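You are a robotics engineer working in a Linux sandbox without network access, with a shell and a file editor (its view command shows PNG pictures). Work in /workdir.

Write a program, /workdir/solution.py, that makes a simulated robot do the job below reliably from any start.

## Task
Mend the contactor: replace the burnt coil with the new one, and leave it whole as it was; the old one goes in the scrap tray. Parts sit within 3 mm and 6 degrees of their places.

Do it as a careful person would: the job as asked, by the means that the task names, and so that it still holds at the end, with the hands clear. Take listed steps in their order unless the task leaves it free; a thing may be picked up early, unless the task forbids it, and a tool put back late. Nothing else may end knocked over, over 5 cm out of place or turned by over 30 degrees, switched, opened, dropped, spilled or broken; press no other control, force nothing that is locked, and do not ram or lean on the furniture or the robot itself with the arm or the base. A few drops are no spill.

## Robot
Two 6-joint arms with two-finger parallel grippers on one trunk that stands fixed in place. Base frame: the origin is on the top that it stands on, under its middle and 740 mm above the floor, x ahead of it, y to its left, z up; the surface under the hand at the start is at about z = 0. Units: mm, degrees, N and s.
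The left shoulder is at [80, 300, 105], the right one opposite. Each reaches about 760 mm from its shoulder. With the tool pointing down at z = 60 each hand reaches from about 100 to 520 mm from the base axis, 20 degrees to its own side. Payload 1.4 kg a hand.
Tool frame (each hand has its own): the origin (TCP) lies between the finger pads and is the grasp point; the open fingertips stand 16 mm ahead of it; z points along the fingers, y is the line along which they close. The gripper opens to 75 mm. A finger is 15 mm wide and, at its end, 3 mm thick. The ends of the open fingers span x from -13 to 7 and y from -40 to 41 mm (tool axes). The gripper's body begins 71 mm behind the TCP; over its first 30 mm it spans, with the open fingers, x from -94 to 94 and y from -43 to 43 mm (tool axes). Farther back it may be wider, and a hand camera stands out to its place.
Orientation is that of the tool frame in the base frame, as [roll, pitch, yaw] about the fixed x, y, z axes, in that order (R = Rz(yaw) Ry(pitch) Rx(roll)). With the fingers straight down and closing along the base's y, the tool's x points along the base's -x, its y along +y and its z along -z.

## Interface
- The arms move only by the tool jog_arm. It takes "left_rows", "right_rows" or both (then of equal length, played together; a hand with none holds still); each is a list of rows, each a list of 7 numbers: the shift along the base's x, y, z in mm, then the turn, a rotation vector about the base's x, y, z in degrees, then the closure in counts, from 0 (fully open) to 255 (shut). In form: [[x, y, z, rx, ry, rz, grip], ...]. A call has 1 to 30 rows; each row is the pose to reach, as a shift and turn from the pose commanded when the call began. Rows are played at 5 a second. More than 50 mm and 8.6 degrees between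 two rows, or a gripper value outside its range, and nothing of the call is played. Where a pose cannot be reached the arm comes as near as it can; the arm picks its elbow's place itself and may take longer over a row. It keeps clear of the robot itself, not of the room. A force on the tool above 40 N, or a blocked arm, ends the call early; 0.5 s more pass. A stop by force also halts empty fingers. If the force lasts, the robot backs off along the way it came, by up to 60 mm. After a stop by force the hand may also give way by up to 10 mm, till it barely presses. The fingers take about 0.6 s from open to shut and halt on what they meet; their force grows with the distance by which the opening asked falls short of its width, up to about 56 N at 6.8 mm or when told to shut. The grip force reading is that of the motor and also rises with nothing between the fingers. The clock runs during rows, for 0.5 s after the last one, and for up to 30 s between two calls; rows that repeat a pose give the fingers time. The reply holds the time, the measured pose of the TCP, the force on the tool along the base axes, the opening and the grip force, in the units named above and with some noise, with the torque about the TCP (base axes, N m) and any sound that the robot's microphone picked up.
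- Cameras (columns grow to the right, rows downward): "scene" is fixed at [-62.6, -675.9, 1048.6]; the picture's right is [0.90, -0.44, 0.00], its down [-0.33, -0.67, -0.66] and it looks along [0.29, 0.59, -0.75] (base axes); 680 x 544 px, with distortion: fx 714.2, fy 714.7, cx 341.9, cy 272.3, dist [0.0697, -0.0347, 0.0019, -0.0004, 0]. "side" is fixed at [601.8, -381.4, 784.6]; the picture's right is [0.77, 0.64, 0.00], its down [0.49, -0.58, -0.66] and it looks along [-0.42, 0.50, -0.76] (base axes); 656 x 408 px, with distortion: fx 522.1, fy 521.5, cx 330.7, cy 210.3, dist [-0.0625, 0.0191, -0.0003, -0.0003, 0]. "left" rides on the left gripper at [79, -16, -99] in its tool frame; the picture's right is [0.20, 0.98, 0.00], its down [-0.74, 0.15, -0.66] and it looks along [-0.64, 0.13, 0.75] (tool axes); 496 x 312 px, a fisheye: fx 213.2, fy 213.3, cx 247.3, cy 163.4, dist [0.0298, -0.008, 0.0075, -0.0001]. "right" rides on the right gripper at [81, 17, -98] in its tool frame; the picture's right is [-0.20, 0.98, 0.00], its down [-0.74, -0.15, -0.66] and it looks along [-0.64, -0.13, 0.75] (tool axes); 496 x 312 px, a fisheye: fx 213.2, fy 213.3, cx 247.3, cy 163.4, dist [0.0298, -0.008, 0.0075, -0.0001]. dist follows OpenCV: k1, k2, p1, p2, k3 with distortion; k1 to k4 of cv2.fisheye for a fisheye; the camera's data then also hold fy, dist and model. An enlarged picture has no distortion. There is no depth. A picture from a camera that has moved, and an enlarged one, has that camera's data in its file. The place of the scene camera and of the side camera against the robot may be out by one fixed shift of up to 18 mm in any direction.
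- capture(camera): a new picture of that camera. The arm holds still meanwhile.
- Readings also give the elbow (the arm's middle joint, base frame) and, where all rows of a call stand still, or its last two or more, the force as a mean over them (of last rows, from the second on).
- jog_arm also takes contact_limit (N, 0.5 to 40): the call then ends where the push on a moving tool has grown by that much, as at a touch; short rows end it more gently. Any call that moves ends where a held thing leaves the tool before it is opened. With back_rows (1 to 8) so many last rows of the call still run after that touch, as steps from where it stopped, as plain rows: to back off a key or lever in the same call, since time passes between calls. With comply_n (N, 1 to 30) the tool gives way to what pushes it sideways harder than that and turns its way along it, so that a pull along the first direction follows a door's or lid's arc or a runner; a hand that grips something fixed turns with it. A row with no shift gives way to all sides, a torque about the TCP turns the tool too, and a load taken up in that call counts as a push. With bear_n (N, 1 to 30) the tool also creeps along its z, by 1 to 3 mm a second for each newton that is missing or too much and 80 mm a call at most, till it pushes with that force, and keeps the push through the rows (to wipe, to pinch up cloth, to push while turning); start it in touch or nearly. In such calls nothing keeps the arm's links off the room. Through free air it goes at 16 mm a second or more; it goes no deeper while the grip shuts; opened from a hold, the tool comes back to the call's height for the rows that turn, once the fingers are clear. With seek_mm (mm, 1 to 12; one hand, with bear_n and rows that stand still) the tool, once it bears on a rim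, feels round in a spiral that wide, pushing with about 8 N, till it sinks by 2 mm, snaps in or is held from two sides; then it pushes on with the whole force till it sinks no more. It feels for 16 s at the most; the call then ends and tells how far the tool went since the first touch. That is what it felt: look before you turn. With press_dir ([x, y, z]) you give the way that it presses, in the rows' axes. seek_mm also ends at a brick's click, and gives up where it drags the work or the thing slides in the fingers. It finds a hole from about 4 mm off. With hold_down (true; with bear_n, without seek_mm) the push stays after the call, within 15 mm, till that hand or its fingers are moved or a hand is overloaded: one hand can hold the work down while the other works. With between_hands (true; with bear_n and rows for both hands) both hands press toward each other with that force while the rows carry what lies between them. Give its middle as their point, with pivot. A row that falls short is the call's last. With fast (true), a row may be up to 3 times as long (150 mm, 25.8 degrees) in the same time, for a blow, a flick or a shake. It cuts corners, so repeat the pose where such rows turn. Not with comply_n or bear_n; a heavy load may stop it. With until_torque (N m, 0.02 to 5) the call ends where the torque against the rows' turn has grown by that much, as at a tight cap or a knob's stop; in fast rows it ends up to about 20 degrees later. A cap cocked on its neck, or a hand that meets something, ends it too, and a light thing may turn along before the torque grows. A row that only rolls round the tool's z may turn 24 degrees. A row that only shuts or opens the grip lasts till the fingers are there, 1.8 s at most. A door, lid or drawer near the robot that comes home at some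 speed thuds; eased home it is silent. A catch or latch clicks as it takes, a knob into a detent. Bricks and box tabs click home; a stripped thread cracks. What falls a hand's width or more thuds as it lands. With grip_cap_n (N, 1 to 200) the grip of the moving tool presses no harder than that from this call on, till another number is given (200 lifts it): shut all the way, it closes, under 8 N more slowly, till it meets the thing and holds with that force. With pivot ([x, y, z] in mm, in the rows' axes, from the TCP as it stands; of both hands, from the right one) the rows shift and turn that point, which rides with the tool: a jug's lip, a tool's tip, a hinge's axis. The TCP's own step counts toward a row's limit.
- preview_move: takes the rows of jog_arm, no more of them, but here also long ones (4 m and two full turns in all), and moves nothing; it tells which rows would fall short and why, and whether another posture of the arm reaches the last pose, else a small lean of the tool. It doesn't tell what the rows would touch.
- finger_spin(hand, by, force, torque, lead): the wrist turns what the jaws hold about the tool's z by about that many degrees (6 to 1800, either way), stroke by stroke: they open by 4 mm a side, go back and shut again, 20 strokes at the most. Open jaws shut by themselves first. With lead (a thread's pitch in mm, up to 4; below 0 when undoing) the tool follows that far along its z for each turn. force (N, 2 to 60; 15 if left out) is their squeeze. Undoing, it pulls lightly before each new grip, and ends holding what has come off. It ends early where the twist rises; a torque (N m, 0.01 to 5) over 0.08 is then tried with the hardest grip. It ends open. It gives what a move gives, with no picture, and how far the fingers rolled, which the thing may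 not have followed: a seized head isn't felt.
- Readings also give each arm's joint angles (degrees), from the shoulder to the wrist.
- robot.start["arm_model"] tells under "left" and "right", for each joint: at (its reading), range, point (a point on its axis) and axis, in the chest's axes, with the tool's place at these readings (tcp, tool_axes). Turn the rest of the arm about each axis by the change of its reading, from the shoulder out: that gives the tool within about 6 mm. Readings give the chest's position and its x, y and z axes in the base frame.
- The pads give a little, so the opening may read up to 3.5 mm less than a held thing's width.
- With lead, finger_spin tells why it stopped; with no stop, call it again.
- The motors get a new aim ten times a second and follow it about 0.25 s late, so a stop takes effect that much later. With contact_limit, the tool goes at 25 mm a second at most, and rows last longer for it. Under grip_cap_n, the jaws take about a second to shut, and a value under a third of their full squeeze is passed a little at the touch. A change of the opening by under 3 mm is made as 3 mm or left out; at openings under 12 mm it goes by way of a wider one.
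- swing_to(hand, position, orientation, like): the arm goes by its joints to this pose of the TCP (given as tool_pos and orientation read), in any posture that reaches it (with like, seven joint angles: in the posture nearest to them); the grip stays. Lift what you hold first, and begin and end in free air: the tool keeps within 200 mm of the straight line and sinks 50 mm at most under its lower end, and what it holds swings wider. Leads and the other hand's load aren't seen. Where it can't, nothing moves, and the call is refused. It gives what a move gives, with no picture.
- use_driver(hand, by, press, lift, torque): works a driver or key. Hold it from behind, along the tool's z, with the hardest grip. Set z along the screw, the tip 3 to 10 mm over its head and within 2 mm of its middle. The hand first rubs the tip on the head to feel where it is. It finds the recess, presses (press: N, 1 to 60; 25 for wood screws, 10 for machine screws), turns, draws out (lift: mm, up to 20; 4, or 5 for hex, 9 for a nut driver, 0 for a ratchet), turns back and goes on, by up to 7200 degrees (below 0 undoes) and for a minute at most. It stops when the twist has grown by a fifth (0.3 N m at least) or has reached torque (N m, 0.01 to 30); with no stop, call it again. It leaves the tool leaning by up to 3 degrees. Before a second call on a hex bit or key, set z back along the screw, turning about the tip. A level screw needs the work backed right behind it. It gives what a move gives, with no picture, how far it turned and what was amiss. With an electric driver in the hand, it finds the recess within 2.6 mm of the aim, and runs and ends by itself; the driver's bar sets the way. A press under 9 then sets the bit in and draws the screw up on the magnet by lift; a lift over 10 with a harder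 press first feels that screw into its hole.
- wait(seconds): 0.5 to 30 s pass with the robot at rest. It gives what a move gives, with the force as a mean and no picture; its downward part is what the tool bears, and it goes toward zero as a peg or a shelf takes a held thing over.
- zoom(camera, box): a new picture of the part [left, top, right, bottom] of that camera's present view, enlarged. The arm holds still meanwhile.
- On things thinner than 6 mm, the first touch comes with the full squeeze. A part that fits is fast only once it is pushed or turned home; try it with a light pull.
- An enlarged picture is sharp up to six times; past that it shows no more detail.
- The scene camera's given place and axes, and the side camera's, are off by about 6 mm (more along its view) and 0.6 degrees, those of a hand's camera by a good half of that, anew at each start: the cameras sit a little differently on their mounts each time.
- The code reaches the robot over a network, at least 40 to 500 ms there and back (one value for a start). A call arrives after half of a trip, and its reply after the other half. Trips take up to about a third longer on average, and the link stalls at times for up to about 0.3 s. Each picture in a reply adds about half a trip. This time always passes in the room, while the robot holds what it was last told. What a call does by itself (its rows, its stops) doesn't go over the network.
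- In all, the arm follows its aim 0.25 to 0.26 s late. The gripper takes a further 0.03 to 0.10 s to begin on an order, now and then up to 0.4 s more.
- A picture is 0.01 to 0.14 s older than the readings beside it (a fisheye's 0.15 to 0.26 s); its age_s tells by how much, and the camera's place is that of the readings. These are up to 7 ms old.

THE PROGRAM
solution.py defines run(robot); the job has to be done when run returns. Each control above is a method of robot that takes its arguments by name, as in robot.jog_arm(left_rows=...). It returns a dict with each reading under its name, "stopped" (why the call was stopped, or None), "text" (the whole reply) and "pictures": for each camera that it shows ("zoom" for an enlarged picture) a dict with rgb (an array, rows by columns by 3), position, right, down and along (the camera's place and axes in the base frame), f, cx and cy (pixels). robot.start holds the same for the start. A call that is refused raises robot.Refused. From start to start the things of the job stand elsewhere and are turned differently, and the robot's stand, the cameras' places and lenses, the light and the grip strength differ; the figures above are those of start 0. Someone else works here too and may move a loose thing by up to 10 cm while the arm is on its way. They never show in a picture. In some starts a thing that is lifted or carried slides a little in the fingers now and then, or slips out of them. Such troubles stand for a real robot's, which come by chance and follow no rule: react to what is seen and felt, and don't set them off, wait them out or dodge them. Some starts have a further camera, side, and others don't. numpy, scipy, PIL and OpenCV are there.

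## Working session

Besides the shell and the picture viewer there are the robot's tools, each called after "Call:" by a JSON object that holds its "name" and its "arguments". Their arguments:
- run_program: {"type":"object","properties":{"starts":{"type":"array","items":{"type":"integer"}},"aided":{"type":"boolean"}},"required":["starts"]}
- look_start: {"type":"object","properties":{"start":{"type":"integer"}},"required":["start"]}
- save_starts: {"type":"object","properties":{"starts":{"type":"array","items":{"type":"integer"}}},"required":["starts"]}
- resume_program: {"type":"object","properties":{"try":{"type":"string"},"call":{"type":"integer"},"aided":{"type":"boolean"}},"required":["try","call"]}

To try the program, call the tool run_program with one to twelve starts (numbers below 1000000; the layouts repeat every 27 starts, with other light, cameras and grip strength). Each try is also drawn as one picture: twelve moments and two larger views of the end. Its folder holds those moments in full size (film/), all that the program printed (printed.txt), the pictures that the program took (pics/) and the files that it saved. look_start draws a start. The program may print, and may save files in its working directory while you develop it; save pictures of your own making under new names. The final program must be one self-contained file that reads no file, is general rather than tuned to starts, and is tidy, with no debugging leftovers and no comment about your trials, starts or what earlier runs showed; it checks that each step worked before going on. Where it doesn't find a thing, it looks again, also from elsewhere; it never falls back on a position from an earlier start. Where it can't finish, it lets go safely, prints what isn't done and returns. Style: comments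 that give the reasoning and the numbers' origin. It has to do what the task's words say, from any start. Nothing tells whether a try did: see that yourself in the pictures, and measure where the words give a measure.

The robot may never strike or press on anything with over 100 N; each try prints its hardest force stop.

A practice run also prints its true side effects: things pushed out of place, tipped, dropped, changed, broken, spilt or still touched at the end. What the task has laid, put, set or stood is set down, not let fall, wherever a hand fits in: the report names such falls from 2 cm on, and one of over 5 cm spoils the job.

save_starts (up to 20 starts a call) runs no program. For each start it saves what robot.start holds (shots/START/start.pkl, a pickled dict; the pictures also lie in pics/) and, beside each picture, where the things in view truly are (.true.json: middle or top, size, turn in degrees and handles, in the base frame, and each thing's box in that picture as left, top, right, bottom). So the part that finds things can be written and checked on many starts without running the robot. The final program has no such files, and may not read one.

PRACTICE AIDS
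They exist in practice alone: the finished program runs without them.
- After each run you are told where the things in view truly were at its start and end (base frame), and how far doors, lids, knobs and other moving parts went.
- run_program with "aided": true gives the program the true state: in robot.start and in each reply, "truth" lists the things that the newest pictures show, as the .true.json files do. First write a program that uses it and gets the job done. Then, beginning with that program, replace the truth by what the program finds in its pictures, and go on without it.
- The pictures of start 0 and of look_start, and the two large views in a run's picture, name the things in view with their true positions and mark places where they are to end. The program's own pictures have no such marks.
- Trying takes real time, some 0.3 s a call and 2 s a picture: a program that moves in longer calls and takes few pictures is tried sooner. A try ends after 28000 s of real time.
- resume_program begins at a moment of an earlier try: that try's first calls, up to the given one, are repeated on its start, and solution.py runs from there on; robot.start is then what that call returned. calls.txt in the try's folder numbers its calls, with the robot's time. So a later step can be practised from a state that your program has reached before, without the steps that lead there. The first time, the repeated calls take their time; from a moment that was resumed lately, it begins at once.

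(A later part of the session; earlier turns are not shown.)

```bash
cd /workdir && ls && wc -l src/*.py && cat src/h_job.py
```

```text
__pycache__
ba.py
build.py
dev0.py
dev1.py
dev2.py
dims.json
dv.py
e1.py
e40.py
ed.py
ja.py
kin.py
lib.py
meas.py
models.py
mont.py
mount.pkl
ph.py
ph2.py
pics
rp.py
rq.py
runs
shots
sm.py
solution.py
sq.py
src
start0
t1.py
t10.py
t11.py
t12.py
t13.py
t14.py
t15.py
t16.py
t17.py
t18.py
t19.py
t2.py
t20.py
t21.py
t22.py
t23.py
t24.py
t25.py
t26.py
t27.py
t28.py
t29.py
t3.py
t30.py
t31.py
t32.py
t33.py
t34.py
t35.py
t4.py
t41.py
t42.py
t43.py
t44.py
t45.py
t46.py
t5.py
t6.py
t7.py
t8.py
t9.py
v
vis.py
   213 src/a_geometry.py
   111 src/b_models.py
   224 src/c_vision.py
    76 src/d_kinematics.py
   298 src/e_hand.py
   292 src/f_bench.py
   275 src/g_planner.py
   516 src/h_job.py
  2005 total
# ----------------------------------------------------------------------------------------------
# The job.
# ----------------------------------------------------------------------------------------------

# Lookouts of the left hand (mirrored for the right): position, pitch, yaw. The first three are over 5 cm
# above the contactor and short of the leaflet, wherever those stand. At the last a hand waits, swung aside.
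LOOKOUTS = [((220, 300, 165), 0, -25), ((230, 150, 190), 8, -10), ((220, 190, 185), 8, -60),
            ((340, 300, 200), 15, -55), ((210, 360, 165), 0, 35), ((120, 440, 165), 0, 70)]
NARROW = 12  # mm; opened no more than this, the fingers hide least


def gap_between(shape, A, B):
    """How far the corners of a shape at A are from those at B: sideways at its foot, and in height."""
    foot = np.array([(x, y, 0) for x in (shape.low[0], shape.high[0]) for y in (shape.low[1], shape.high[1])])
    gap = apply(A, foot) - apply(B, foot)
    return np.linalg.norm(gap[:, :2], axis=1).max(), gap[:, 2].mean()


class Job:
    def __init__(self, robot):
        self.robot = robot
        self.hands = [Hand(robot, "left", 1), Hand(robot, "right", -1)]
        self.bench = Bench()
        self.planner = Planner(self.bench, self.hands)
        self.busy = None  # the hand that is away from where it waits
        self.way_up = None  # while that hand is down among things: the height from which it came
        self.fast = False  # whether the cover has been pressed home
        self.shaken = False  # whether the parts in the contactor may have been knocked since they were last seen
        self.failures = 0  # troubles since a part was last put somewhere

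    @property
    def load(self):
        return self.busy and self.busy.load

    # -- getting about

    def lookout(self, hand, k):
        (x, y, z), pitch, yaw = LOOKOUTS[k]
        return hand.within_limits(hand.arm.joints(aimed((x, hand.side * y, z), pitch, hand.side * yaw)), 3)

    def travel(self, hand, q):
        """Takes a hand to a posture in free air. Only one hand is out over the work at a time."""
        if self.busy is not hand:
            self.withdraw()
        self.busy = hand
        if np.abs(q - hand.q).max() > 1:
            hand.follow(self.planner.route(hand, q), 32)

    def withdraw(self):
        if self.busy:
            self.travel(self.busy, self.lookout(self.busy, -1))
        self.busy = None

    def back_out(self, hand):
        if self.way_up is not None:
            hand.rise(self.way_up)
        self.way_up = None

    def get_clear(self, hand):
        """A part can slide down in the fingers, so the hand rises till the part is seen to hang in free air."""
        for _ in range(4):
            lack = self.planner.lacking(hand)
            if not lack:
                return
            hand.rise(hand.tool[2, 3] + lack + 4)
            self.look(hand)
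        raise Trouble(f"the {hand.load.name} does not get clear")

    def carry(self, hand, q):
        """Takes the load to a posture. Before the way narrows it is looked at; returns False if it has slid."""
        path, hold = self.planner.route(hand, q), hand.hold
        roomy = np.flatnonzero(np.linalg.norm((hand.tool_at(path) - hand.tool_at(q))[:, :3, 3], axis=1) > 70)
        if len(roomy) > 4:
            hand.follow(path[:roomy[-1] + 1], 14)
            path = path[roomy[-1] + 1:]
            self.look(hand)
            corners = hand.load.shape.hull
            if np.linalg.norm(apply(hold, corners) - apply(hand.hold, corners), axis=1).max() > 6:
                return False
        hand.follow(path, 14)
        return True

    # -- looking

    def look(self, hand, thing=None, freedom=STANDING, needed=FAIR):
        """One close view: corrects the hand by the base, and measures its load and this thing anew.

        Returns whether the thing is where it should be; if not, it is no longer known.
        """
        bench, load = self.bench, hand.load
        with_base = (thing is None and load is None) or size((hand.tool[:3, 3] - bench.base.middle)[:2]) < 70
        points = [apply(bench.base.T, BASE.hull)] if with_base else []
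        points += [apply(thing.T, thing.shape.hull)] if thing else []
        points += [apply(hand.tool @ hand.hold, load.shape.hull)] if load else []
        view = hand.zoom(np.vstack(points))
        if load:
            self.check_load(hand, view)
        if with_base:
            fit = hand.measure(view, BASE, bench.base.T, FIXED, bench.scene(but=bench.base))
            if fit.quality > GOOD:
                hand.believe(fit)
            elif thing is None:
                return False
        if thing:
            fit = hand.measure(view, thing.shape, thing.T, freedom, bench.scene(but=thing))
            if fit.count < 60 and fit.quality <= FAIR:
                return thing.known  # it is hidden from here, which tells nothing
            thing.known = fit.quality > needed
            if not thing.known:
                return False
            hand.believe(fit)
            thing.T = fit.place
        return True

    def check_load(self, hand, view):
        """Measures how the part sits in the fingers. It can slide along the pads and turn between them."""
        part, best = hand.load, None
        scene = hand.in_front()[:1] + [(shape, inv(hand.camera) @ T) for shape, T in self.bench.scene()]
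        for slide, spread in [(0, (1.5, 0.7, 1.5, 1.5, 2, 1.5))] + [(mm, (6, 1, 6, 3, 10, 3)) for mm in (0, 10, 20)]:
            guess = inv(hand.camera) @ raised(hand.tool @ hand.hold, -slide)
            fit = Fit(view, part.shape, guess, spread, scene, inv(hand.hold) @ shift(*PAD))
            if not slide and fit.count < 60 and fit.quality <= GOOD:
                return  # it is hidden from the camera, which tells nothing
            on_pads = part.bulk[0].distance(apply(inv(hand.mount @ fit.T), [PAD]))[0] < 8
            if on_pads and fit.quality > GOOD and fit.beats(best):
                best = fit
                if fit.quality > SURE:
                    break
        if best is None:
            raise Trouble(f"the {part.name} is not seen in the fingers")
        hand.hold = hand.mount @ best.T

    def prepare(self):
        """Lifts the hands from where they start, finds each camera's place on its hand and swings them aside."""
        for hand in (hand for hand in self.hands if hand.mount is hand.listed_mount):
            way = line(hand.read, hand.arm.forward(self.lookout(hand, 0)))
            hand.follow(hand.within_limits(hand.arm.joints(way)), 32)
            for k in (0, 4, 5):
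                self.travel(hand, self.lookout(hand, k))
                if hand.find_mount():
                    break
            hand.open(NARROW)
            self.withdraw()

    def survey(self):
        """Finds the contactor and the leaflet, and charts the bare mat."""
        bench = self.bench
        fits = sorted(filter(None, map(self.find_contactor, self.hands)), key=lambda found: -found[1].quality)
        if not fits:
            raise Trouble("the contactor was not found")
        gap = between(fits[0][1].place, fits[-1][1].place)
        if size(gap[:3]) > 120 or size(gap[3:]) > 20:  # more than the hands' errors can make
            fits, gap = fits[:1], np.zeros(6)
        # Each hand errs in its own way. The room's frame is laid halfway, and both hands are tied to it.
        middle = moved(fits[0][1].place, gap / 2)
        bench.base.put_at(shift(*middle[:2, 3], 0) @ spin(0, 0, heading(middle)))
        for hand, fit in fits:
            hand.believe(fit)
            hand.anchor(bench.base.T @ spin(0, 0, -heading(fit.place)) @ shift(*-fit.place[:2, 3], 0))
        for part in (bench.old, bench.spring, bench.carrier, bench.cover):
            part.put_at(bench.seat(part))
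        bench.sights.clear()
        self.look_round((0, 1))
        # The robot's own mast stands where the readings put it, which is a little off in the room's frame.
        offsets = [hand.tool_at(q) - hand.arm.forward(q) for hand in self.hands for q in [self.lookout(hand, 1)]]
        bench.stand.T = shift(*np.mean(offsets, axis=0)[:2, 3], 0)
        bench.place_leaflet()

    def find_contactor(self, hand):
        """Its fault label, 18 x 80 mm of yellow, gives it away; so do the leaflet's drawings, till they are fitted."""
        bench, whole = self.bench, Thing("contactor", WHOLE)
        for k in range(3):
            self.travel(hand, self.lookout(hand, k))
            bench.glance(hand)
            labels = [patch.mean(0) for patch in bench.yellow_patches(8) if 15 < len(patch) < 250]
            for label in sorted(labels, key=size)[:4]:
                fit = bench.recognise(hand, whole, label, 80, bench.lies(whole, label))
                if fit:
                    return hand, fit
        return None

    def go_and_see(self, hand, k):
        """Takes a hand to a lookout, unless something stands there, and corrects it by the base."""
        q = self.lookout(hand, k)
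        if min(self.planner.body_room(hand, q[None])[0],
               self.planner.room(apply(hand.tool_at(q), finger_points(NARROW))).min()) < 15:
            return False
        self.travel(hand, q)
        if hand.width > NARROW + 5:
            hand.open(NARROW)
        if hand.faces(self.bench.base.middle):
            self.look(hand)
        return True

    def look_round(self, lookouts):
        """Adds the sights from these lookouts to the chart, and returns its odd patches."""
        for hand, k in product(self.hands, lookouts):
            if self.go_and_see(hand, k):
                self.bench.glance(hand)
        return self.bench.chart()

    def pick_out(self, hand, thing, centre, reach, thorough=True):
        """Whether the hand, as it stands, finds the thing near this point."""
        lists = self.bench.lies(thing, centre)
        fit = hand.faces(centre) and self.bench.recognise(hand, thing, centre, reach, lists if thorough else [next(lists)])
        if fit:
            hand.believe(fit)
            # The shapes look the same after a half turn, so the heading that is nearer to the old one is kept.
            flip = thing.T is not None and thing.shape is not SPRING and abs(heading(inv(fit.place) @ thing.T)) > 90
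            thing.put_at(fit.place @ spin(0, 0, 180 * flip))
        return bool(fit)

    def seek(self, thing, centre, reach, views, thorough=True):
        """Looks for the thing near a point from so many of the lookouts that see it best."""
        def distance(choice):
            hand, k = choice
            X = apply(inv(hand.tool_at(self.lookout(hand, k)) @ hand.mount), centre)
            return size(X) ** 2 / max(X[2], 1) + 1000 * (not hand.lens.shows(X) or X[1] > 0.35 * X[2])  # the fingers' side
        for hand, k in sorted(product(self.hands, range(len(LOOKOUTS) - 1)), key=distance):
            if views and self.go_and_see(hand, k):
                if self.pick_out(hand, thing, centre, reach, thorough):
                    return True
                views -= 1
        return False

    def find(self, thing):
        """Looks for a thing where it was last, then wherever the chart has an odd patch, from ever more lookouts."""
        bench = self.bench
        if thing.T is not None:
            centre = thing.middle * (1, 1, 0)
            if self.busy and self.pick_out(self.busy, thing, centre, 75) or self.seek(thing, centre, 110, views=1):
                return
            bench.sights.clear()
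        for lookouts, views in (((), 1) if bench.sights else ((0, 1), 1)), ((2, 3, 4), 2):
            centres = self.look_round(lookouts)
            if thing.T is not None:
                centres = sorted(centres + [other.middle * (1, 1, 0) for other in (bench.base, bench.tray) if other.known],
                                 key=lambda centre: size(centre - thing.middle))
            if any(self.seek(thing, centre, 55, views, thorough) for thorough in (False, True)[:1 + (thing.T is not None)]
                   for centre in centres):
                bench.chart()
                return
        bench.sights.clear()
        raise Trouble(f"the {thing.name} was not found")

    # -- taking and putting

    def is_in(self, part, place):
        """Whether the part, as last seen, is in this place."""
        bench = self.bench
        if not part.known or place == "tray" and bench.tray.T is None:
            return False
        if place == "seat":
            gap = between(part.like(bench.seat(part), part.T), part.T)
            return size(gap[:2]) < 2.6 and abs(gap[2]) < 1.6 and size(gap[3:]) < 4.5  # 3 mm and 6 degrees are asked
        if place == "tray":
            x, y, _ = apply(inv(bench.tray.T), part.middle)
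            return abs(x) < 50 and abs(y) < 35 and part.heights.min() < 8
        return part.heights.min() < 7 and bench.base.distance(apply(part.T, part.skin)).min() > 0

    def steer(self, hand, part, now, goal, tolerance):
        """Looks and corrects till now() is within tolerance of goal(); both are poses of this part.

        The joints stick and slip by some tenths of a millimetre, so this is a matter of trying till it fits.
        """
        for attempt in range(12):
            if not self.look(hand, None if hand.load else part, SEATED):
                raise Trouble("the work is not seen")
            sideways, height = gap_between(part.shape, now(), goal())
            if sideways < tolerance * (1 + attempt / 8) and -1 - attempt / 8 < height < 1 + tolerance:
                return
            hand.nudge(goal() @ inv(now()) @ hand.tool, now()[:3, 3])
        raise Trouble("the hand does not settle")

    def take(self, part, place):
        """Grips the part and lifts it into free air. Returns early where it has been moved meanwhile."""
        hand, grasp, width, column = self.planner.taking(part, place)
        planned, freedom = part.T, STANDING if self.is_in(part, "table") else SEATED
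        self.shaken |= freedom is SEATED and not self.is_in(part, "seat")
        self.travel(hand, hand.joints_for(raised(planned @ grasp, column.empty)))
        hand.open(column.opening)

        def target():
            """The grasp keeps the planned heading, which matters where the part is round."""
            return part.like(part.T, planned)
        if not self.look(hand, part, freedom) or gap_between(part.shape, planned, target())[0] > 8:
            return
        hand.straight(raised(target() @ grasp, column.empty))
        self.way_up = hand.tool[2, 3]
        if size(hand.straight(raised(target() @ grasp, 2))[:3]) > 10:
            raise Trouble(f"the fingers met something beside the {part.name}")
        self.steer(hand, part, lambda: hand.tool @ inv(grasp), target, 1.3)
        hand.shut(part.force)
        if abs(hand.width - width) > 4:
            raise Trouble(f"the fingers did not close on the {part.name}")
        hand.load, hand.hold, start = part, inv(hand.tool) @ part.T, hand.tool
        part.put_at(None, known=False)
        self.way_up, self.fast = start[2, 3] + column.loaded, False
        hand.straight(raised(start, 7), pace=4, free=False)
        for force in range(6, 36, 3):  # a tight part needs up to 25 N; the arm stops itself at 40
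            if hand.tool[2, 3] > start[2, 3] + 3.5:
                break
            if hand.bear(force * UP) or force == 33:
                raise Trouble(f"the {part.name} does not come free")
        hand.straight(raised(start, column.loaded), pace=6, free=False)
        self.way_up = None
        self.look(hand)

    def put(self, hand, place):
        """Takes the load to this place, or to a stop on the way, and leaves it there, unless the place has changed."""
        part, bench = hand.load, self.bench
        self.get_clear(hand)
        place, goal, column = self.planner.leaving(hand, place)
        if not self.carry(hand, hand.joints_for(raised(goal, column.loaded) @ inv(hand.hold))):
            return
        if place == "tray":
            planned = bench.tray.T
            if not (self.look(hand, bench.tray) or self.pick_out(hand, bench.tray, planned[:3, 3], 110)):
                bench.strike_out(planned[:3, 3], 190)  # someone may have moved it by 100 mm
                return
            if gap_between(TRAY, planned, bench.tray.T)[0] > 12:
                return
            goal = bench.tray.T @ inv(planned) @ goal
        elif place == "table":
            self.look(hand)
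            if not bench.still_bare(hand, apply(goal, part.shape.middle), part.radius + 10):
                bench.strike_out(apply(goal, part.shape.middle), part.radius)
                return
        self.way_up = (raised(goal, column.loaded) @ inv(hand.hold))[2, 3]
        if place != "seat":
            self.set_down(hand, goal)
        elif not self.insert(hand, goal, column.loaded):
            return
        self.release(hand, column.opening, column.empty)
        self.look(hand, part, SEATED, SURE if part is bench.spring else FAIR)
        self.failures = 0
        if place != "table":
            self.planner.mishaps.clear()

    def release(self, hand, opening, rise):
        hand.load.put_at(hand.tool @ hand.hold, known=False)
        self.way_up = hand.tool[2, 3] + rise
        hand.open(opening)
        self.back_out(hand)

    def set_down(self, hand, goal):
        """Away from the contactor the table's height is known to about 5 mm, so the last stretch goes by touch."""
        hand.straight(raised(goal, 8) @ inv(hand.hold))
        if not hand.lower(25) or (hand.tool @ hand.hold)[2, 3] > goal[2, 3] + 12:
            self.bench.strike_out(goal[:3, 3], hand.load.radius)
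            raise Trouble(f"the {hand.load.name} does not get down to the table")

    def insert(self, hand, seat, top):
        """Lines the part up just over its guides and lets it down. Returns False if what is under it is amiss."""
        part, bench = hand.load, self.bench

        def now():
            return hand.tool @ hand.hold

        def height():
            return now()[2, 3] - seat[2, 3]
        self.steer(hand, part, now, lambda: raised(part.like(seat, now()), min(height(), top)), 3)
        under = bench.parts[bench.parts.index(part) - 1]
        if self.shaken and under is not bench.old:
            self.shaken = False
            if not (self.look(hand, under, SEATED) and self.is_in(under, "seat")):
                self.way_up = None
                return False
        if part is bench.spring:
            self.tip_in(hand, seat)
            return True
        for attempt in range(4):
            # Each new attempt aims 1 mm aside, in case the pictures mislead.
            goal = shift(*min(attempt, 1) * apply(spin(0, 0, 120 * attempt), (1, 0, 0))) @ seat
            self.steer(hand, part, now, lambda: raised(part.like(goal, now()), part.entry + 2.5), 0.7)
            if hand.lower(height() - part.entry + 3.5):
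                hand.feel_round()
            if 8 < height() < part.entry - 1.5:
                hand.straight(raised(part.like(seat, now()), 3) @ inv(hand.hold), pace=5, free=False)
            hand.lower(height() + 3)
            self.look(hand)
            if part is bench.cover and height() < 8:
                self.press(hand)
                return True
            if height() < 3:
                return True
        self.shaken = True
        raise Trouble(f"the {part.name} stops short of its seat")

    def tip_in(self, hand, seat):
        """The spring has under a millimetre of play in the coil's ring, and neither is chamfered.

        So it is tilted by 9 degrees, which puts its far edge 4.5 mm under its near one. That edge is dipped in
        2.5 mm short of its place and pushed with 3 N against the ring, which centres it. There it is righted.
        """
        part = hand.load
        across = level(hand.tool[:3, 1]) * (1 if hand.slack(hand.q) > 10 else -1)  # or the other way, for the wrist
        away = np.cross(across, UP)
        to_edge = part.shape.high[0] * away
        tilted = turned(part.like(seat, hand.tool @ hand.hold), seat[:3, 3] + to_edge, 9 * across)
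        over = shift(*(part.entry + 1.5) * UP - 2.5 * away) @ tilted
        self.steer(hand, part, lambda: hand.tool @ hand.hold, lambda: over, 0.9)
        hand.lower(3, push=4)
        hand.bear(3 * away - UP)
        T = hand.tool @ hand.hold
        path = [turned(hand.tool, T[:3, 3] + to_edge, -tilt * across) for tilt in np.linspace(0, lean(T), 6)[1:]]
        hand.follow(hand.joints_for(np.array(path)) + hand.leads(3 * away - 3 * UP), pace=4, free=False)
        hand.relax()

    def press(self, hand):
        """Pushes till the cover snaps on, which takes 25 N at most."""
        for force in range(10, 35, 4):
            stop = hand.bear(-force * UP)
            snapped = "snap" in hand.reply["text"]
            if stop or snapped:
                break
        hand.relax()
        if not snapped:
            # The microphone may have missed it. A pull of 4 N is too little to open it again.
            start = hand.tool[2, 3]
            hand.bear(4 * UP)
            hand.relax()
            if hand.tool[2, 3] > start + 2.5:
                raise Trouble("the cover has not snapped on")
        self.fast = True

    def unload(self):
        """The last resort with a load that can be brought nowhere: it is lowered onto whatever is under it."""
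        if self.load:
            hand = self.busy
            for _ in range(25):
                if hand.straight(raised(hand.tool, -12), pace=5, free=False)[2] < -9:
                    break
            hand.relax()
            self.release(hand, hand.width + 13, 2 * hand.load.radius)

    def recover(self):
        """After a trouble: backs out the way the hand came, and finds out whether it still has its load."""
        hand, part = self.busy, self.load
        if hand is None:
            return
        hand.friction = FRICTION  # what was learned while something was in the way is wrong
        hand.relax()
        if part and hand.width < NARROW:
            # It has fallen, so it is now somewhere under the fingertips.
            part.put_at(hand.tool @ hand.hold, known=False)
            part.T = raised(part.T, -min(part.heights.min(), part.heights.max() - hand.tool[2, 3] + 30))
            hand.open(NARROW)
            self.way_up, self.shaken = max(hand.tool[2, 3] + 20, self.way_up or 0, 120), True
        elif not part and hand.grip == 255:
            hand.open(max(hand.width, 30) + 13)
        self.back_out(hand)
        if self.failures > 4:
            self.unload()

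    # -- the order of the work

    def remaining(self):
        """The steps still to do, as (part, place), in the leaflet's order."""
        bench = self.bench
        steps = [(bench.old, "tray")] + [(part, "seat") for part in bench.parts[1:]]
        while steps and self.is_in(*steps[0]) and (steps[0][0] is not bench.cover or self.fast):
            steps.pop(0)
        return steps

    def advance(self):
        """Does the one thing that the state of the bench calls for. Returns whether the job is done."""
        bench = self.bench
        if not bench.leaflet.known:
            self.prepare()
            self.survey()
        lost = [thing for thing in [bench.tray, *bench.parts] if not thing.known and thing is not self.load]
        if lost:
            self.put(self.busy, "table") if self.load else self.find(lost[0])
            return False
        steps = self.remaining()
        if not steps:
            self.withdraw()
            return True
        # Whatever is on the contactor out of its turn goes to the table first, from the top down.
        top = max((part for part, _ in steps if part.known and not self.is_in(part, "table")),
                  key=lambda part: part.heights.max(), default=steps[0][0])
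        part, place = steps[0] if top is steps[0][0] else (top, "table")
        if self.load:
            self.put(self.busy, place if self.load is part and self.failures < 2 else "table")
        else:
            self.take(part, place)
        return False

    def run(self):
        """Eight takes and eight puts do the job; the other rounds are for mishaps."""
        troubles, trouble = (Trouble, self.robot.Refused, np.linalg.LinAlgError), None
        for _ in range(80):
            try:
                if trouble:
                    self.recover()
                trouble = None
                if self.advance():
                    print("The contactor is mended, and the burnt coil is in the scrap tray.")
                    return
            except troubles as error:
                trouble, self.failures = error, self.failures + 1
                self.planner.mishaps.append((self.busy or self.hands[0]).tool)
                if self.failures > 8:
                    break
        for step in (self.recover, self.unload, self.withdraw):
            try:
                step()
            except troubles as error:
                print(f"Could not clear the hands away: {error}")
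        left = [f"{part.name} into {'the scrap tray' if place == 'tray' else 'its seat'}" for part, place in self.remaining()]
        print(f"Giving up ({trouble or 'too many mishaps'}). Not done: {', '.join(left) or 'clearing the hands away'}.")


def run(robot):
    Job(robot).run()
```

```bash
cd /workdir && cat src/a_geometry.py src/b_models.py
```

```text
import re
from collections import namedtuple
from functools import lru_cache
from itertools import chain, product

import cv2
import numpy as np
from numpy.linalg import inv
from scipy.sparse.csgraph import dijkstra
from scipy.spatial import ConvexHull
from scipy.spatial.transform import Rotation


# ----------------------------------------------------------------------------------------------
# Poses are 4 x 4 matrices, in mm; angles are in degrees.
# ----------------------------------------------------------------------------------------------

UP = np.array([0.0, 0, 1])


def pose(R=np.eye(3), p=(0, 0, 0)):
    T = np.eye(4)
    T[:3, :3], T[:3, 3] = R, p
    return T


def shift(x, y, z):
    return pose(p=(x, y, z))


def spin(x, y, z):
    """The turn by a rotation vector."""
    return pose(Rotation.from_rotvec([x, y, z], degrees=True).as_matrix())


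def apply(T, points):
    return np.asarray(points, float) @ T[:3, :3].T + T[:3, 3]


def carried(poses, points):
    """The same points for each of an array of poses."""
    return points @ poses[:, :3, :3].transpose(0, 2, 1) + poses[:, None, :3, 3]


def turned(T, point, turn):
    """The pose T after the turn by a rotation vector about a point."""
    return shift(*point) @ spin(*turn) @ shift(*-point) @ T


def raised(T, height):
    return shift(0, 0, height) @ T


def twist(d):
    """The pose of a shift d[:3] and a rotation vector d[3:]."""
    return shift(*d[:3]) @ spin(*d[3:])


def untwist(T):
    return np.r_[T[:3, 3], Rotation.from_matrix(T[:3, :3]).as_rotvec(degrees=True)]


def between(A, B):
    """Shift and rotation vector, both in the outer axes, that take pose A to pose B."""
    return np.r_[B[:3, 3] - A[:3, 3], untwist(pose(B[:3, :3] @ A[:3, :3].T))[3:]]


def moved(A, d):
    """The inverse of between()."""
    return pose(spin(*d[3:])[:3, :3] @ A[:3, :3], A[:3, 3] + d[:3])


def size(v):
    return float(np.linalg.norm(v))


def level(v):
    """The horizontal direction of a vector."""
    return v * (1, 1, 0) / size(v[:2])


def lean(T):
    """How far a pose's z stands from the vertical."""
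    return float(np.degrees(np.arccos(np.clip(T[2, 2], -1, 1))))


def heading(T):
    return float(np.degrees(np.arctan2(T[1, 0] - T[0, 1], T[0, 0] + T[1, 1])))


def line(A, B, mm=8.0, degrees=4.0):
    """Poses at even steps from A (left out) to B."""
    d = between(A, B)
    n = int(max(1, np.ceil(size(d[:3]) / mm), np.ceil(size(d[3:]) / degrees)))
    k = np.arange(1, n + 1)[:, None] / n
    T = np.tile(np.eye(4), (n, 1, 1))
    T[:, :3, :3] = Rotation.from_rotvec(k * d[3:], degrees=True).as_matrix() @ A[:3, :3]
    T[:, :3, 3] = A[:3, 3] + k * d[:3]
    return T


class Solid:
    """A convex body of one colour: the hull of some points."""

    def __init__(self, points, colour, outlined=True):
        self.points, self.colour = np.array(points, float), np.array(colour, float)
        hull = ConvexHull(self.points)
        faces = hull.equations
        same = np.abs(faces[:, None] - faces[None]).max(2) < 1e-5
        self.planes = faces[same.argmax(1) == np.arange(len(faces))]
        on = np.abs(self.points @ self.planes[:, :3].T + self.planes[:, 3]) < 1e-5
        self.edges = [(self.points[i], self.points[j]) for i in hull.vertices for j in hull.vertices
                      if outlined and i < j and (on[i] & on[j]).sum() >= 2]

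    def distance(self, points):
        """No more than each point's distance from the body, and negative inside it."""
        return (self.planes[:, :3] @ points.T + self.planes[:, 3:]).max(0)

    def placed(self, T):
        return Solid(apply(T, self.points), self.colour, bool(self.edges))


def both(a):
    return (-a, a)


def side(sign, a, b):
    return tuple(sorted((sign * a, sign * b)))


def block(x, y, z, colour, top=0.0, foot=0.0, outlined=True):
    """A box over these ranges, its top and foot chamfered by so much."""
    levels = {(z[0], foot), (z[0] + foot, 0), (z[1] - top, 0), (z[1], top)}
    return Solid([(a, b, h) for h, e in sorted(levels) for a in (x[0] + e, x[1] - e) for b in (y[0] + e, y[1] - e)],
                 colour, outlined)


def disc(x, y, radius, z, colour):
    a = np.radians(np.arange(12) * 30)
    return Solid([(x + radius * np.cos(t), y + radius * np.sin(t), h) for t in a for h in z], colour)


class Shape:
    """Solids that move together, with sample points along their edges."""

    def __init__(self, solids, step=1.5, keep=None):
        self.solids = solids
        points, tangents = [np.zeros((0, 3))], [np.zeros((0, 3))]
        for a, b in (edge for solid in solids for edge in solid.edges):
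            length = size(b - a)
            if length > 1.2:
                n = max(1, int(length / step))
                points.append(a + np.outer((np.arange(n) + 0.5) / n, b - a))
                tangents.append(np.tile((b - a) / length, (n, 1)))
        self.points, self.tangents = np.vstack(points), np.vstack(tangents)
        if keep is not None:
            wanted = keep(self.points)
            self.points, self.tangents = self.points[wanted], self.tangents[wanted]
        corners = np.vstack([solid.points for solid in solids])
        self.hull = corners[ConvexHull(corners).vertices]
        self.low, self.high = corners.min(0), corners.max(0)
        self.middle = (self.low + self.high) / 2

    def outline(self, T):
        """Points and tangents of the edges, for the shape at T in a camera's frame."""
        return apply(T, self.points), self.tangents @ T[:3, :3].T

    def cast(self, origin, rays):
        """Depth, colour and normal of what each ray meets first."""
        depth, colour, normal = np.full(len(rays), np.inf), np.zeros((len(rays), 3)), np.zeros((len(rays), 3))
        for solid in self.solids:
            slope = rays @ solid.planes[:, :3].T
            slope[np.abs(slope) < 1e-12] = 1e-12
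            t = -(solid.planes[:, :3] @ origin + solid.planes[:, 3]) / slope
            enter = np.where(slope < 0, t, -np.inf)
            face, enter = enter.argmax(1), enter.max(1)
            hit = (enter < np.where(slope > 0, t, np.inf).min(1)) & (enter > 0) & (enter < depth)
            depth[hit], colour[hit], normal[hit] = enter[hit], solid.colour, solid.planes[face[hit], :3]
        return depth, colour, normal


class Helix(Shape):
    """A right-hand spring about z, with flat ends. Its outline depends on where it is seen from."""

    def __init__(self, radius, wire, height, turns, flat, colour):
        self.solids, self.wire, self.colour = [], wire, np.array(colour, float)
        k = np.linspace(0, turns, turns * 80)
        rise = np.clip((k - flat) / (turns - 2 * flat), 0, 1)
        self.core = np.c_[radius * np.sin(2 * np.pi * k), -radius * np.cos(2 * np.pi * k), wire + (height - 2 * wire) * rise]
        along = np.gradient(self.core, axis=0)
        self.points, self.tangents = self.core, along / np.linalg.norm(along, axis=1)[:, None]
        a = np.radians(np.arange(16) * 22.5)
        self.hull = np.array([((radius + wire) * np.cos(t), (radius + wire) * np.sin(t), h)
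                              for t in a for h in (0, height)])
        self.low, self.high = self.hull.min(0), self.hull.max(0)
        self.middle = (self.low + self.high) / 2

    def outline(self, T):
        X, along = super().outline(T)
        out = np.cross(along, X)
        out *= self.wire / np.linalg.norm(out, axis=1)[:, None]
        return np.vstack([X + out, X - out]), np.vstack([along, along])

    def cast(self, origin, rays):
        length = np.linalg.norm(rays, axis=1)
        to = self.core - origin
        ahead = (rays / length[:, None]) @ to.T
        # The wire is taken as a string of beads, a little thinner so that it leaves its own outline free.
        hit = (to ** 2).sum(1) - ahead ** 2 < (0.93 * self.wire) ** 2
        depth = np.where(hit & (ahead > 0), ahead + self.wire, np.inf).min(1) / length
        return depth, np.tile(self.colour, (len(rays), 1)), np.zeros((len(rays), 3))


# ----------------------------------------------------------------------------------------------
# The things of the job. Sizes are measured from enlarged pictures of the parts (to about 0.3 mm);
# colours are how they look in even light. Each part's origin is the middle of its foot, z up, and
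# x runs as in the contactor, whose fault label lies towards -x.
# ----------------------------------------------------------------------------------------------

MAT = (105, 150, 185)
PLATE, YELLOW, BLACK, GREY, WHITE = (205, 205, 205), (225, 205, 60), (58, 58, 62), (160, 168, 178), (235, 235, 232)
IRON, RED, COPPER, BLUE, FINGER = (85, 95, 105), (215, 65, 60), (175, 85, 35), (60, 80, 220), (70, 70, 72)
STEEL, TAB = (140, 144, 148), (150, 35, 15)  # the carrier's copper tabs mirror its red block
WIRES = (78, 96, 108)  # the spring from afar, where its wire, its shade and the mat run together
PRINT = 0.05  # a label is a very thin solid


def base_solids():
    """The bolted plate with the housing's lower half: rim, two guide walls, the fixed core."""
    solids = [block((-75, 60), both(65), (0, 8), PLATE, top=1.5),
              block((-70, -52), both(40), (8, 8 + PRINT), YELLOW),
              block(both(41.7), both(27.5), (8, 20), BLACK),
              block(both(6), both(10), (20, 46), IRON, top=1.5)]
    for s in (-1, 1):
        solids += [block(side(s, 39, 42), both(28), (20, 24), BLACK),
                   block(both(39), side(s, 25, 28), (20, 24), BLACK),
                   block(side(s, 32.5, 38.5), both(24.5), (20, 64), BLACK, top=2),
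                   block(side(s, 24, 31), both(10), (20, 46), IRON)]
        solids += [block(side(s, 26, 32.5), side(t, 10.6, 14.6), (20, 64), BLACK, top=1.4) for t in (-1, 1)]
    return solids


def cover_solids():
    solids = [block(both(42), both(28), (0, 70), GREY, top=0.8),
              block(both(22.5), both(28), (70, 89), WHITE, top=0.8),
              block(both(5.5), both(8), (89, 89 + PRINT), BLACK)]
    for s in (-1, 1):
        solids += [block(side(s, 42, 42 + PRINT), (y - 5, y + 5), (52, 60), BLACK) for y in (-17, 0, 17)]
        solids += [disc(s * 32.5, y, 5.75, (70, 70 + PRINT), BLACK) for y in (-17, 0, 17)]
        solids += [block(both(28), side(s, 28, 28 + PRINT), (23.5, 55.5), PLATE)]
    return solids


def carrier_solids():
    solids = [block(both(31), both(9.5), (14, 22.8), IRON),
              block(both(5.5), both(9.5), (0, 14), IRON, foot=2),
              block(both(16), both(20), (14, 46), RED, top=1.5, foot=1.5),
              block(both(3.5), both(5.8), (46, 50), BLUE)]
    for s in (-1, 1):
        solids += [block(side(s, 24, 31), both(9.5), (0, 14), IRON, foot=0.6)]
        solids += [block(side(s, 16, 27), (y - 4, y + 4), (31, 32.5), TAB) for y in (-13.5, 0, 13.5)]
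    return solids


def coil_solids(bobbin, winding, label, terminal):
    a = np.radians(np.arange(25) * 15)
    solids = [block(both(19), both(23), z, bobbin) for z in ((0, 3), (25, 28))]
    solids += [Solid([(s * (12.1 + 6.5 * np.cos(t)), r * (15.2 + 6.5 * np.sin(t)), z)
                      for s in (-1, 1) for r in (-1, 1) for t in a[:7:2] for z in (3, 25)], winding)]
    solids += [block(both(6.6), both(10.6), z, 0.45 * np.array(bobbin)) for z in ((28, 28 + PRINT), (-PRINT, 0))]
    solids += [Solid([(r * np.cos(t), r * np.sin(t), z) for t in a[k:k + 2] for r in (16, 18.2) for z in (28, 31)],
                     bobbin) for k in range(24)]
    for s in (-1, 1):
        solids += [block(side(s, 18.6, 18.6 + PRINT), both(10), (9, 20), label),
                   block(both(4), side(s, 18.2, 22), (28, 28.3), terminal)]
    return solids


def tray_solids():
    solids = [block(both(64), both(49), (0, 3), YELLOW)]
    for s in (-1, 1):
        solids += [block(side(s, 64, 70), both(55), (0, 35), YELLOW), block(both(64), side(s, 49, 55), (0, 35), YELLOW)]
    return solids


@lru_cache(maxsize=None)
def finger_shape(width):
    """Both fingers in the tool's frame at this opening. The pad's end runs from x = -7.5 to 4.6."""
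    def section(s, z, thick):
        k, pad = (16 - z) / 51, width / 2 + 0.03 * (16 - z)
        front, back = 4.6 + 2.3 * k, -7.5 - 40.3 * k
        return [(front, s * pad, z), (back, s * pad, z), (front, s * (pad + thick), z),
                (back / 2, s * (pad + thick / 2), z)]
    solids = [Solid(section(s, *a) + section(s, *b), FINGER) for s in (-1, 1)
              for a, b in (((16, 3.6), (-10, 6.3)), ((-10, 6.3), (-45, 18.1)))]
    for s in (-1, 1):
        root = section(s, -45, 18.1) + section(s, -55, 23) + section(s, -66, 20)
        heel = [(-98, s * (width / 2 + y), z) for y in (2, 23) for z in (-52, -66)]
        solids += [Solid(root, FINGER), Solid([p for p in root if p[0] < 0] + heel, FINGER)]
    solids.append(block((-94, 0), both(45), (-101, -66), FINGER, outlined=False))
    return Shape(solids, keep=lambda p: (p[:, 2] > -36) & (np.abs(p[:, 2] + 10) > 0.01))


@lru_cache(maxsize=None)
def finger_points(width):
    """Points along the fingers' edges, every 4 mm towards the tips and every 12 mm at the roots."""
    points = Shape(finger_shape(width).solids, step=4).points
    return points[(points[:, 2] > -44) | (np.arange(len(points)) % 3 == 0)]


BASE = Shape(base_solids())
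COVER = Shape(cover_solids())
CARRIER = Shape(carrier_solids())
NEW_COIL = Shape(coil_solids(WHITE, COPPER, YELLOW, (200, 165, 60)))
OLD_COIL = Shape(coil_solids((115, 80, 58), (55, 52, 52), (175, 120, 55), BLACK))
SPRING = Helix(13.8, 0.95, 20, 5, 0.7, STEEL)
TRAY = Shape(tray_solids(), step=3)
WHOLE = Shape(BASE.solids + [solid.placed(shift(0, 0, 24)) for solid in COVER.solids])
LEAFLET = Shape([Solid([(x, y, z) for x, z in ((-97, 0), (97, 0), (30, 265)) for y in both(210)], WHITE, False)])
# The robot's own mast and the plates under its arms, with 10 mm to spare.
STAND = Shape([disc(0, 0, 58, (0, 90), BLACK), disc(0, 0, 40, (90, 900), BLACK)]
              + [block((10, 110), side(s, 190, 410), (0, 20), BLACK) for s in (-1, 1)], step=100)
```

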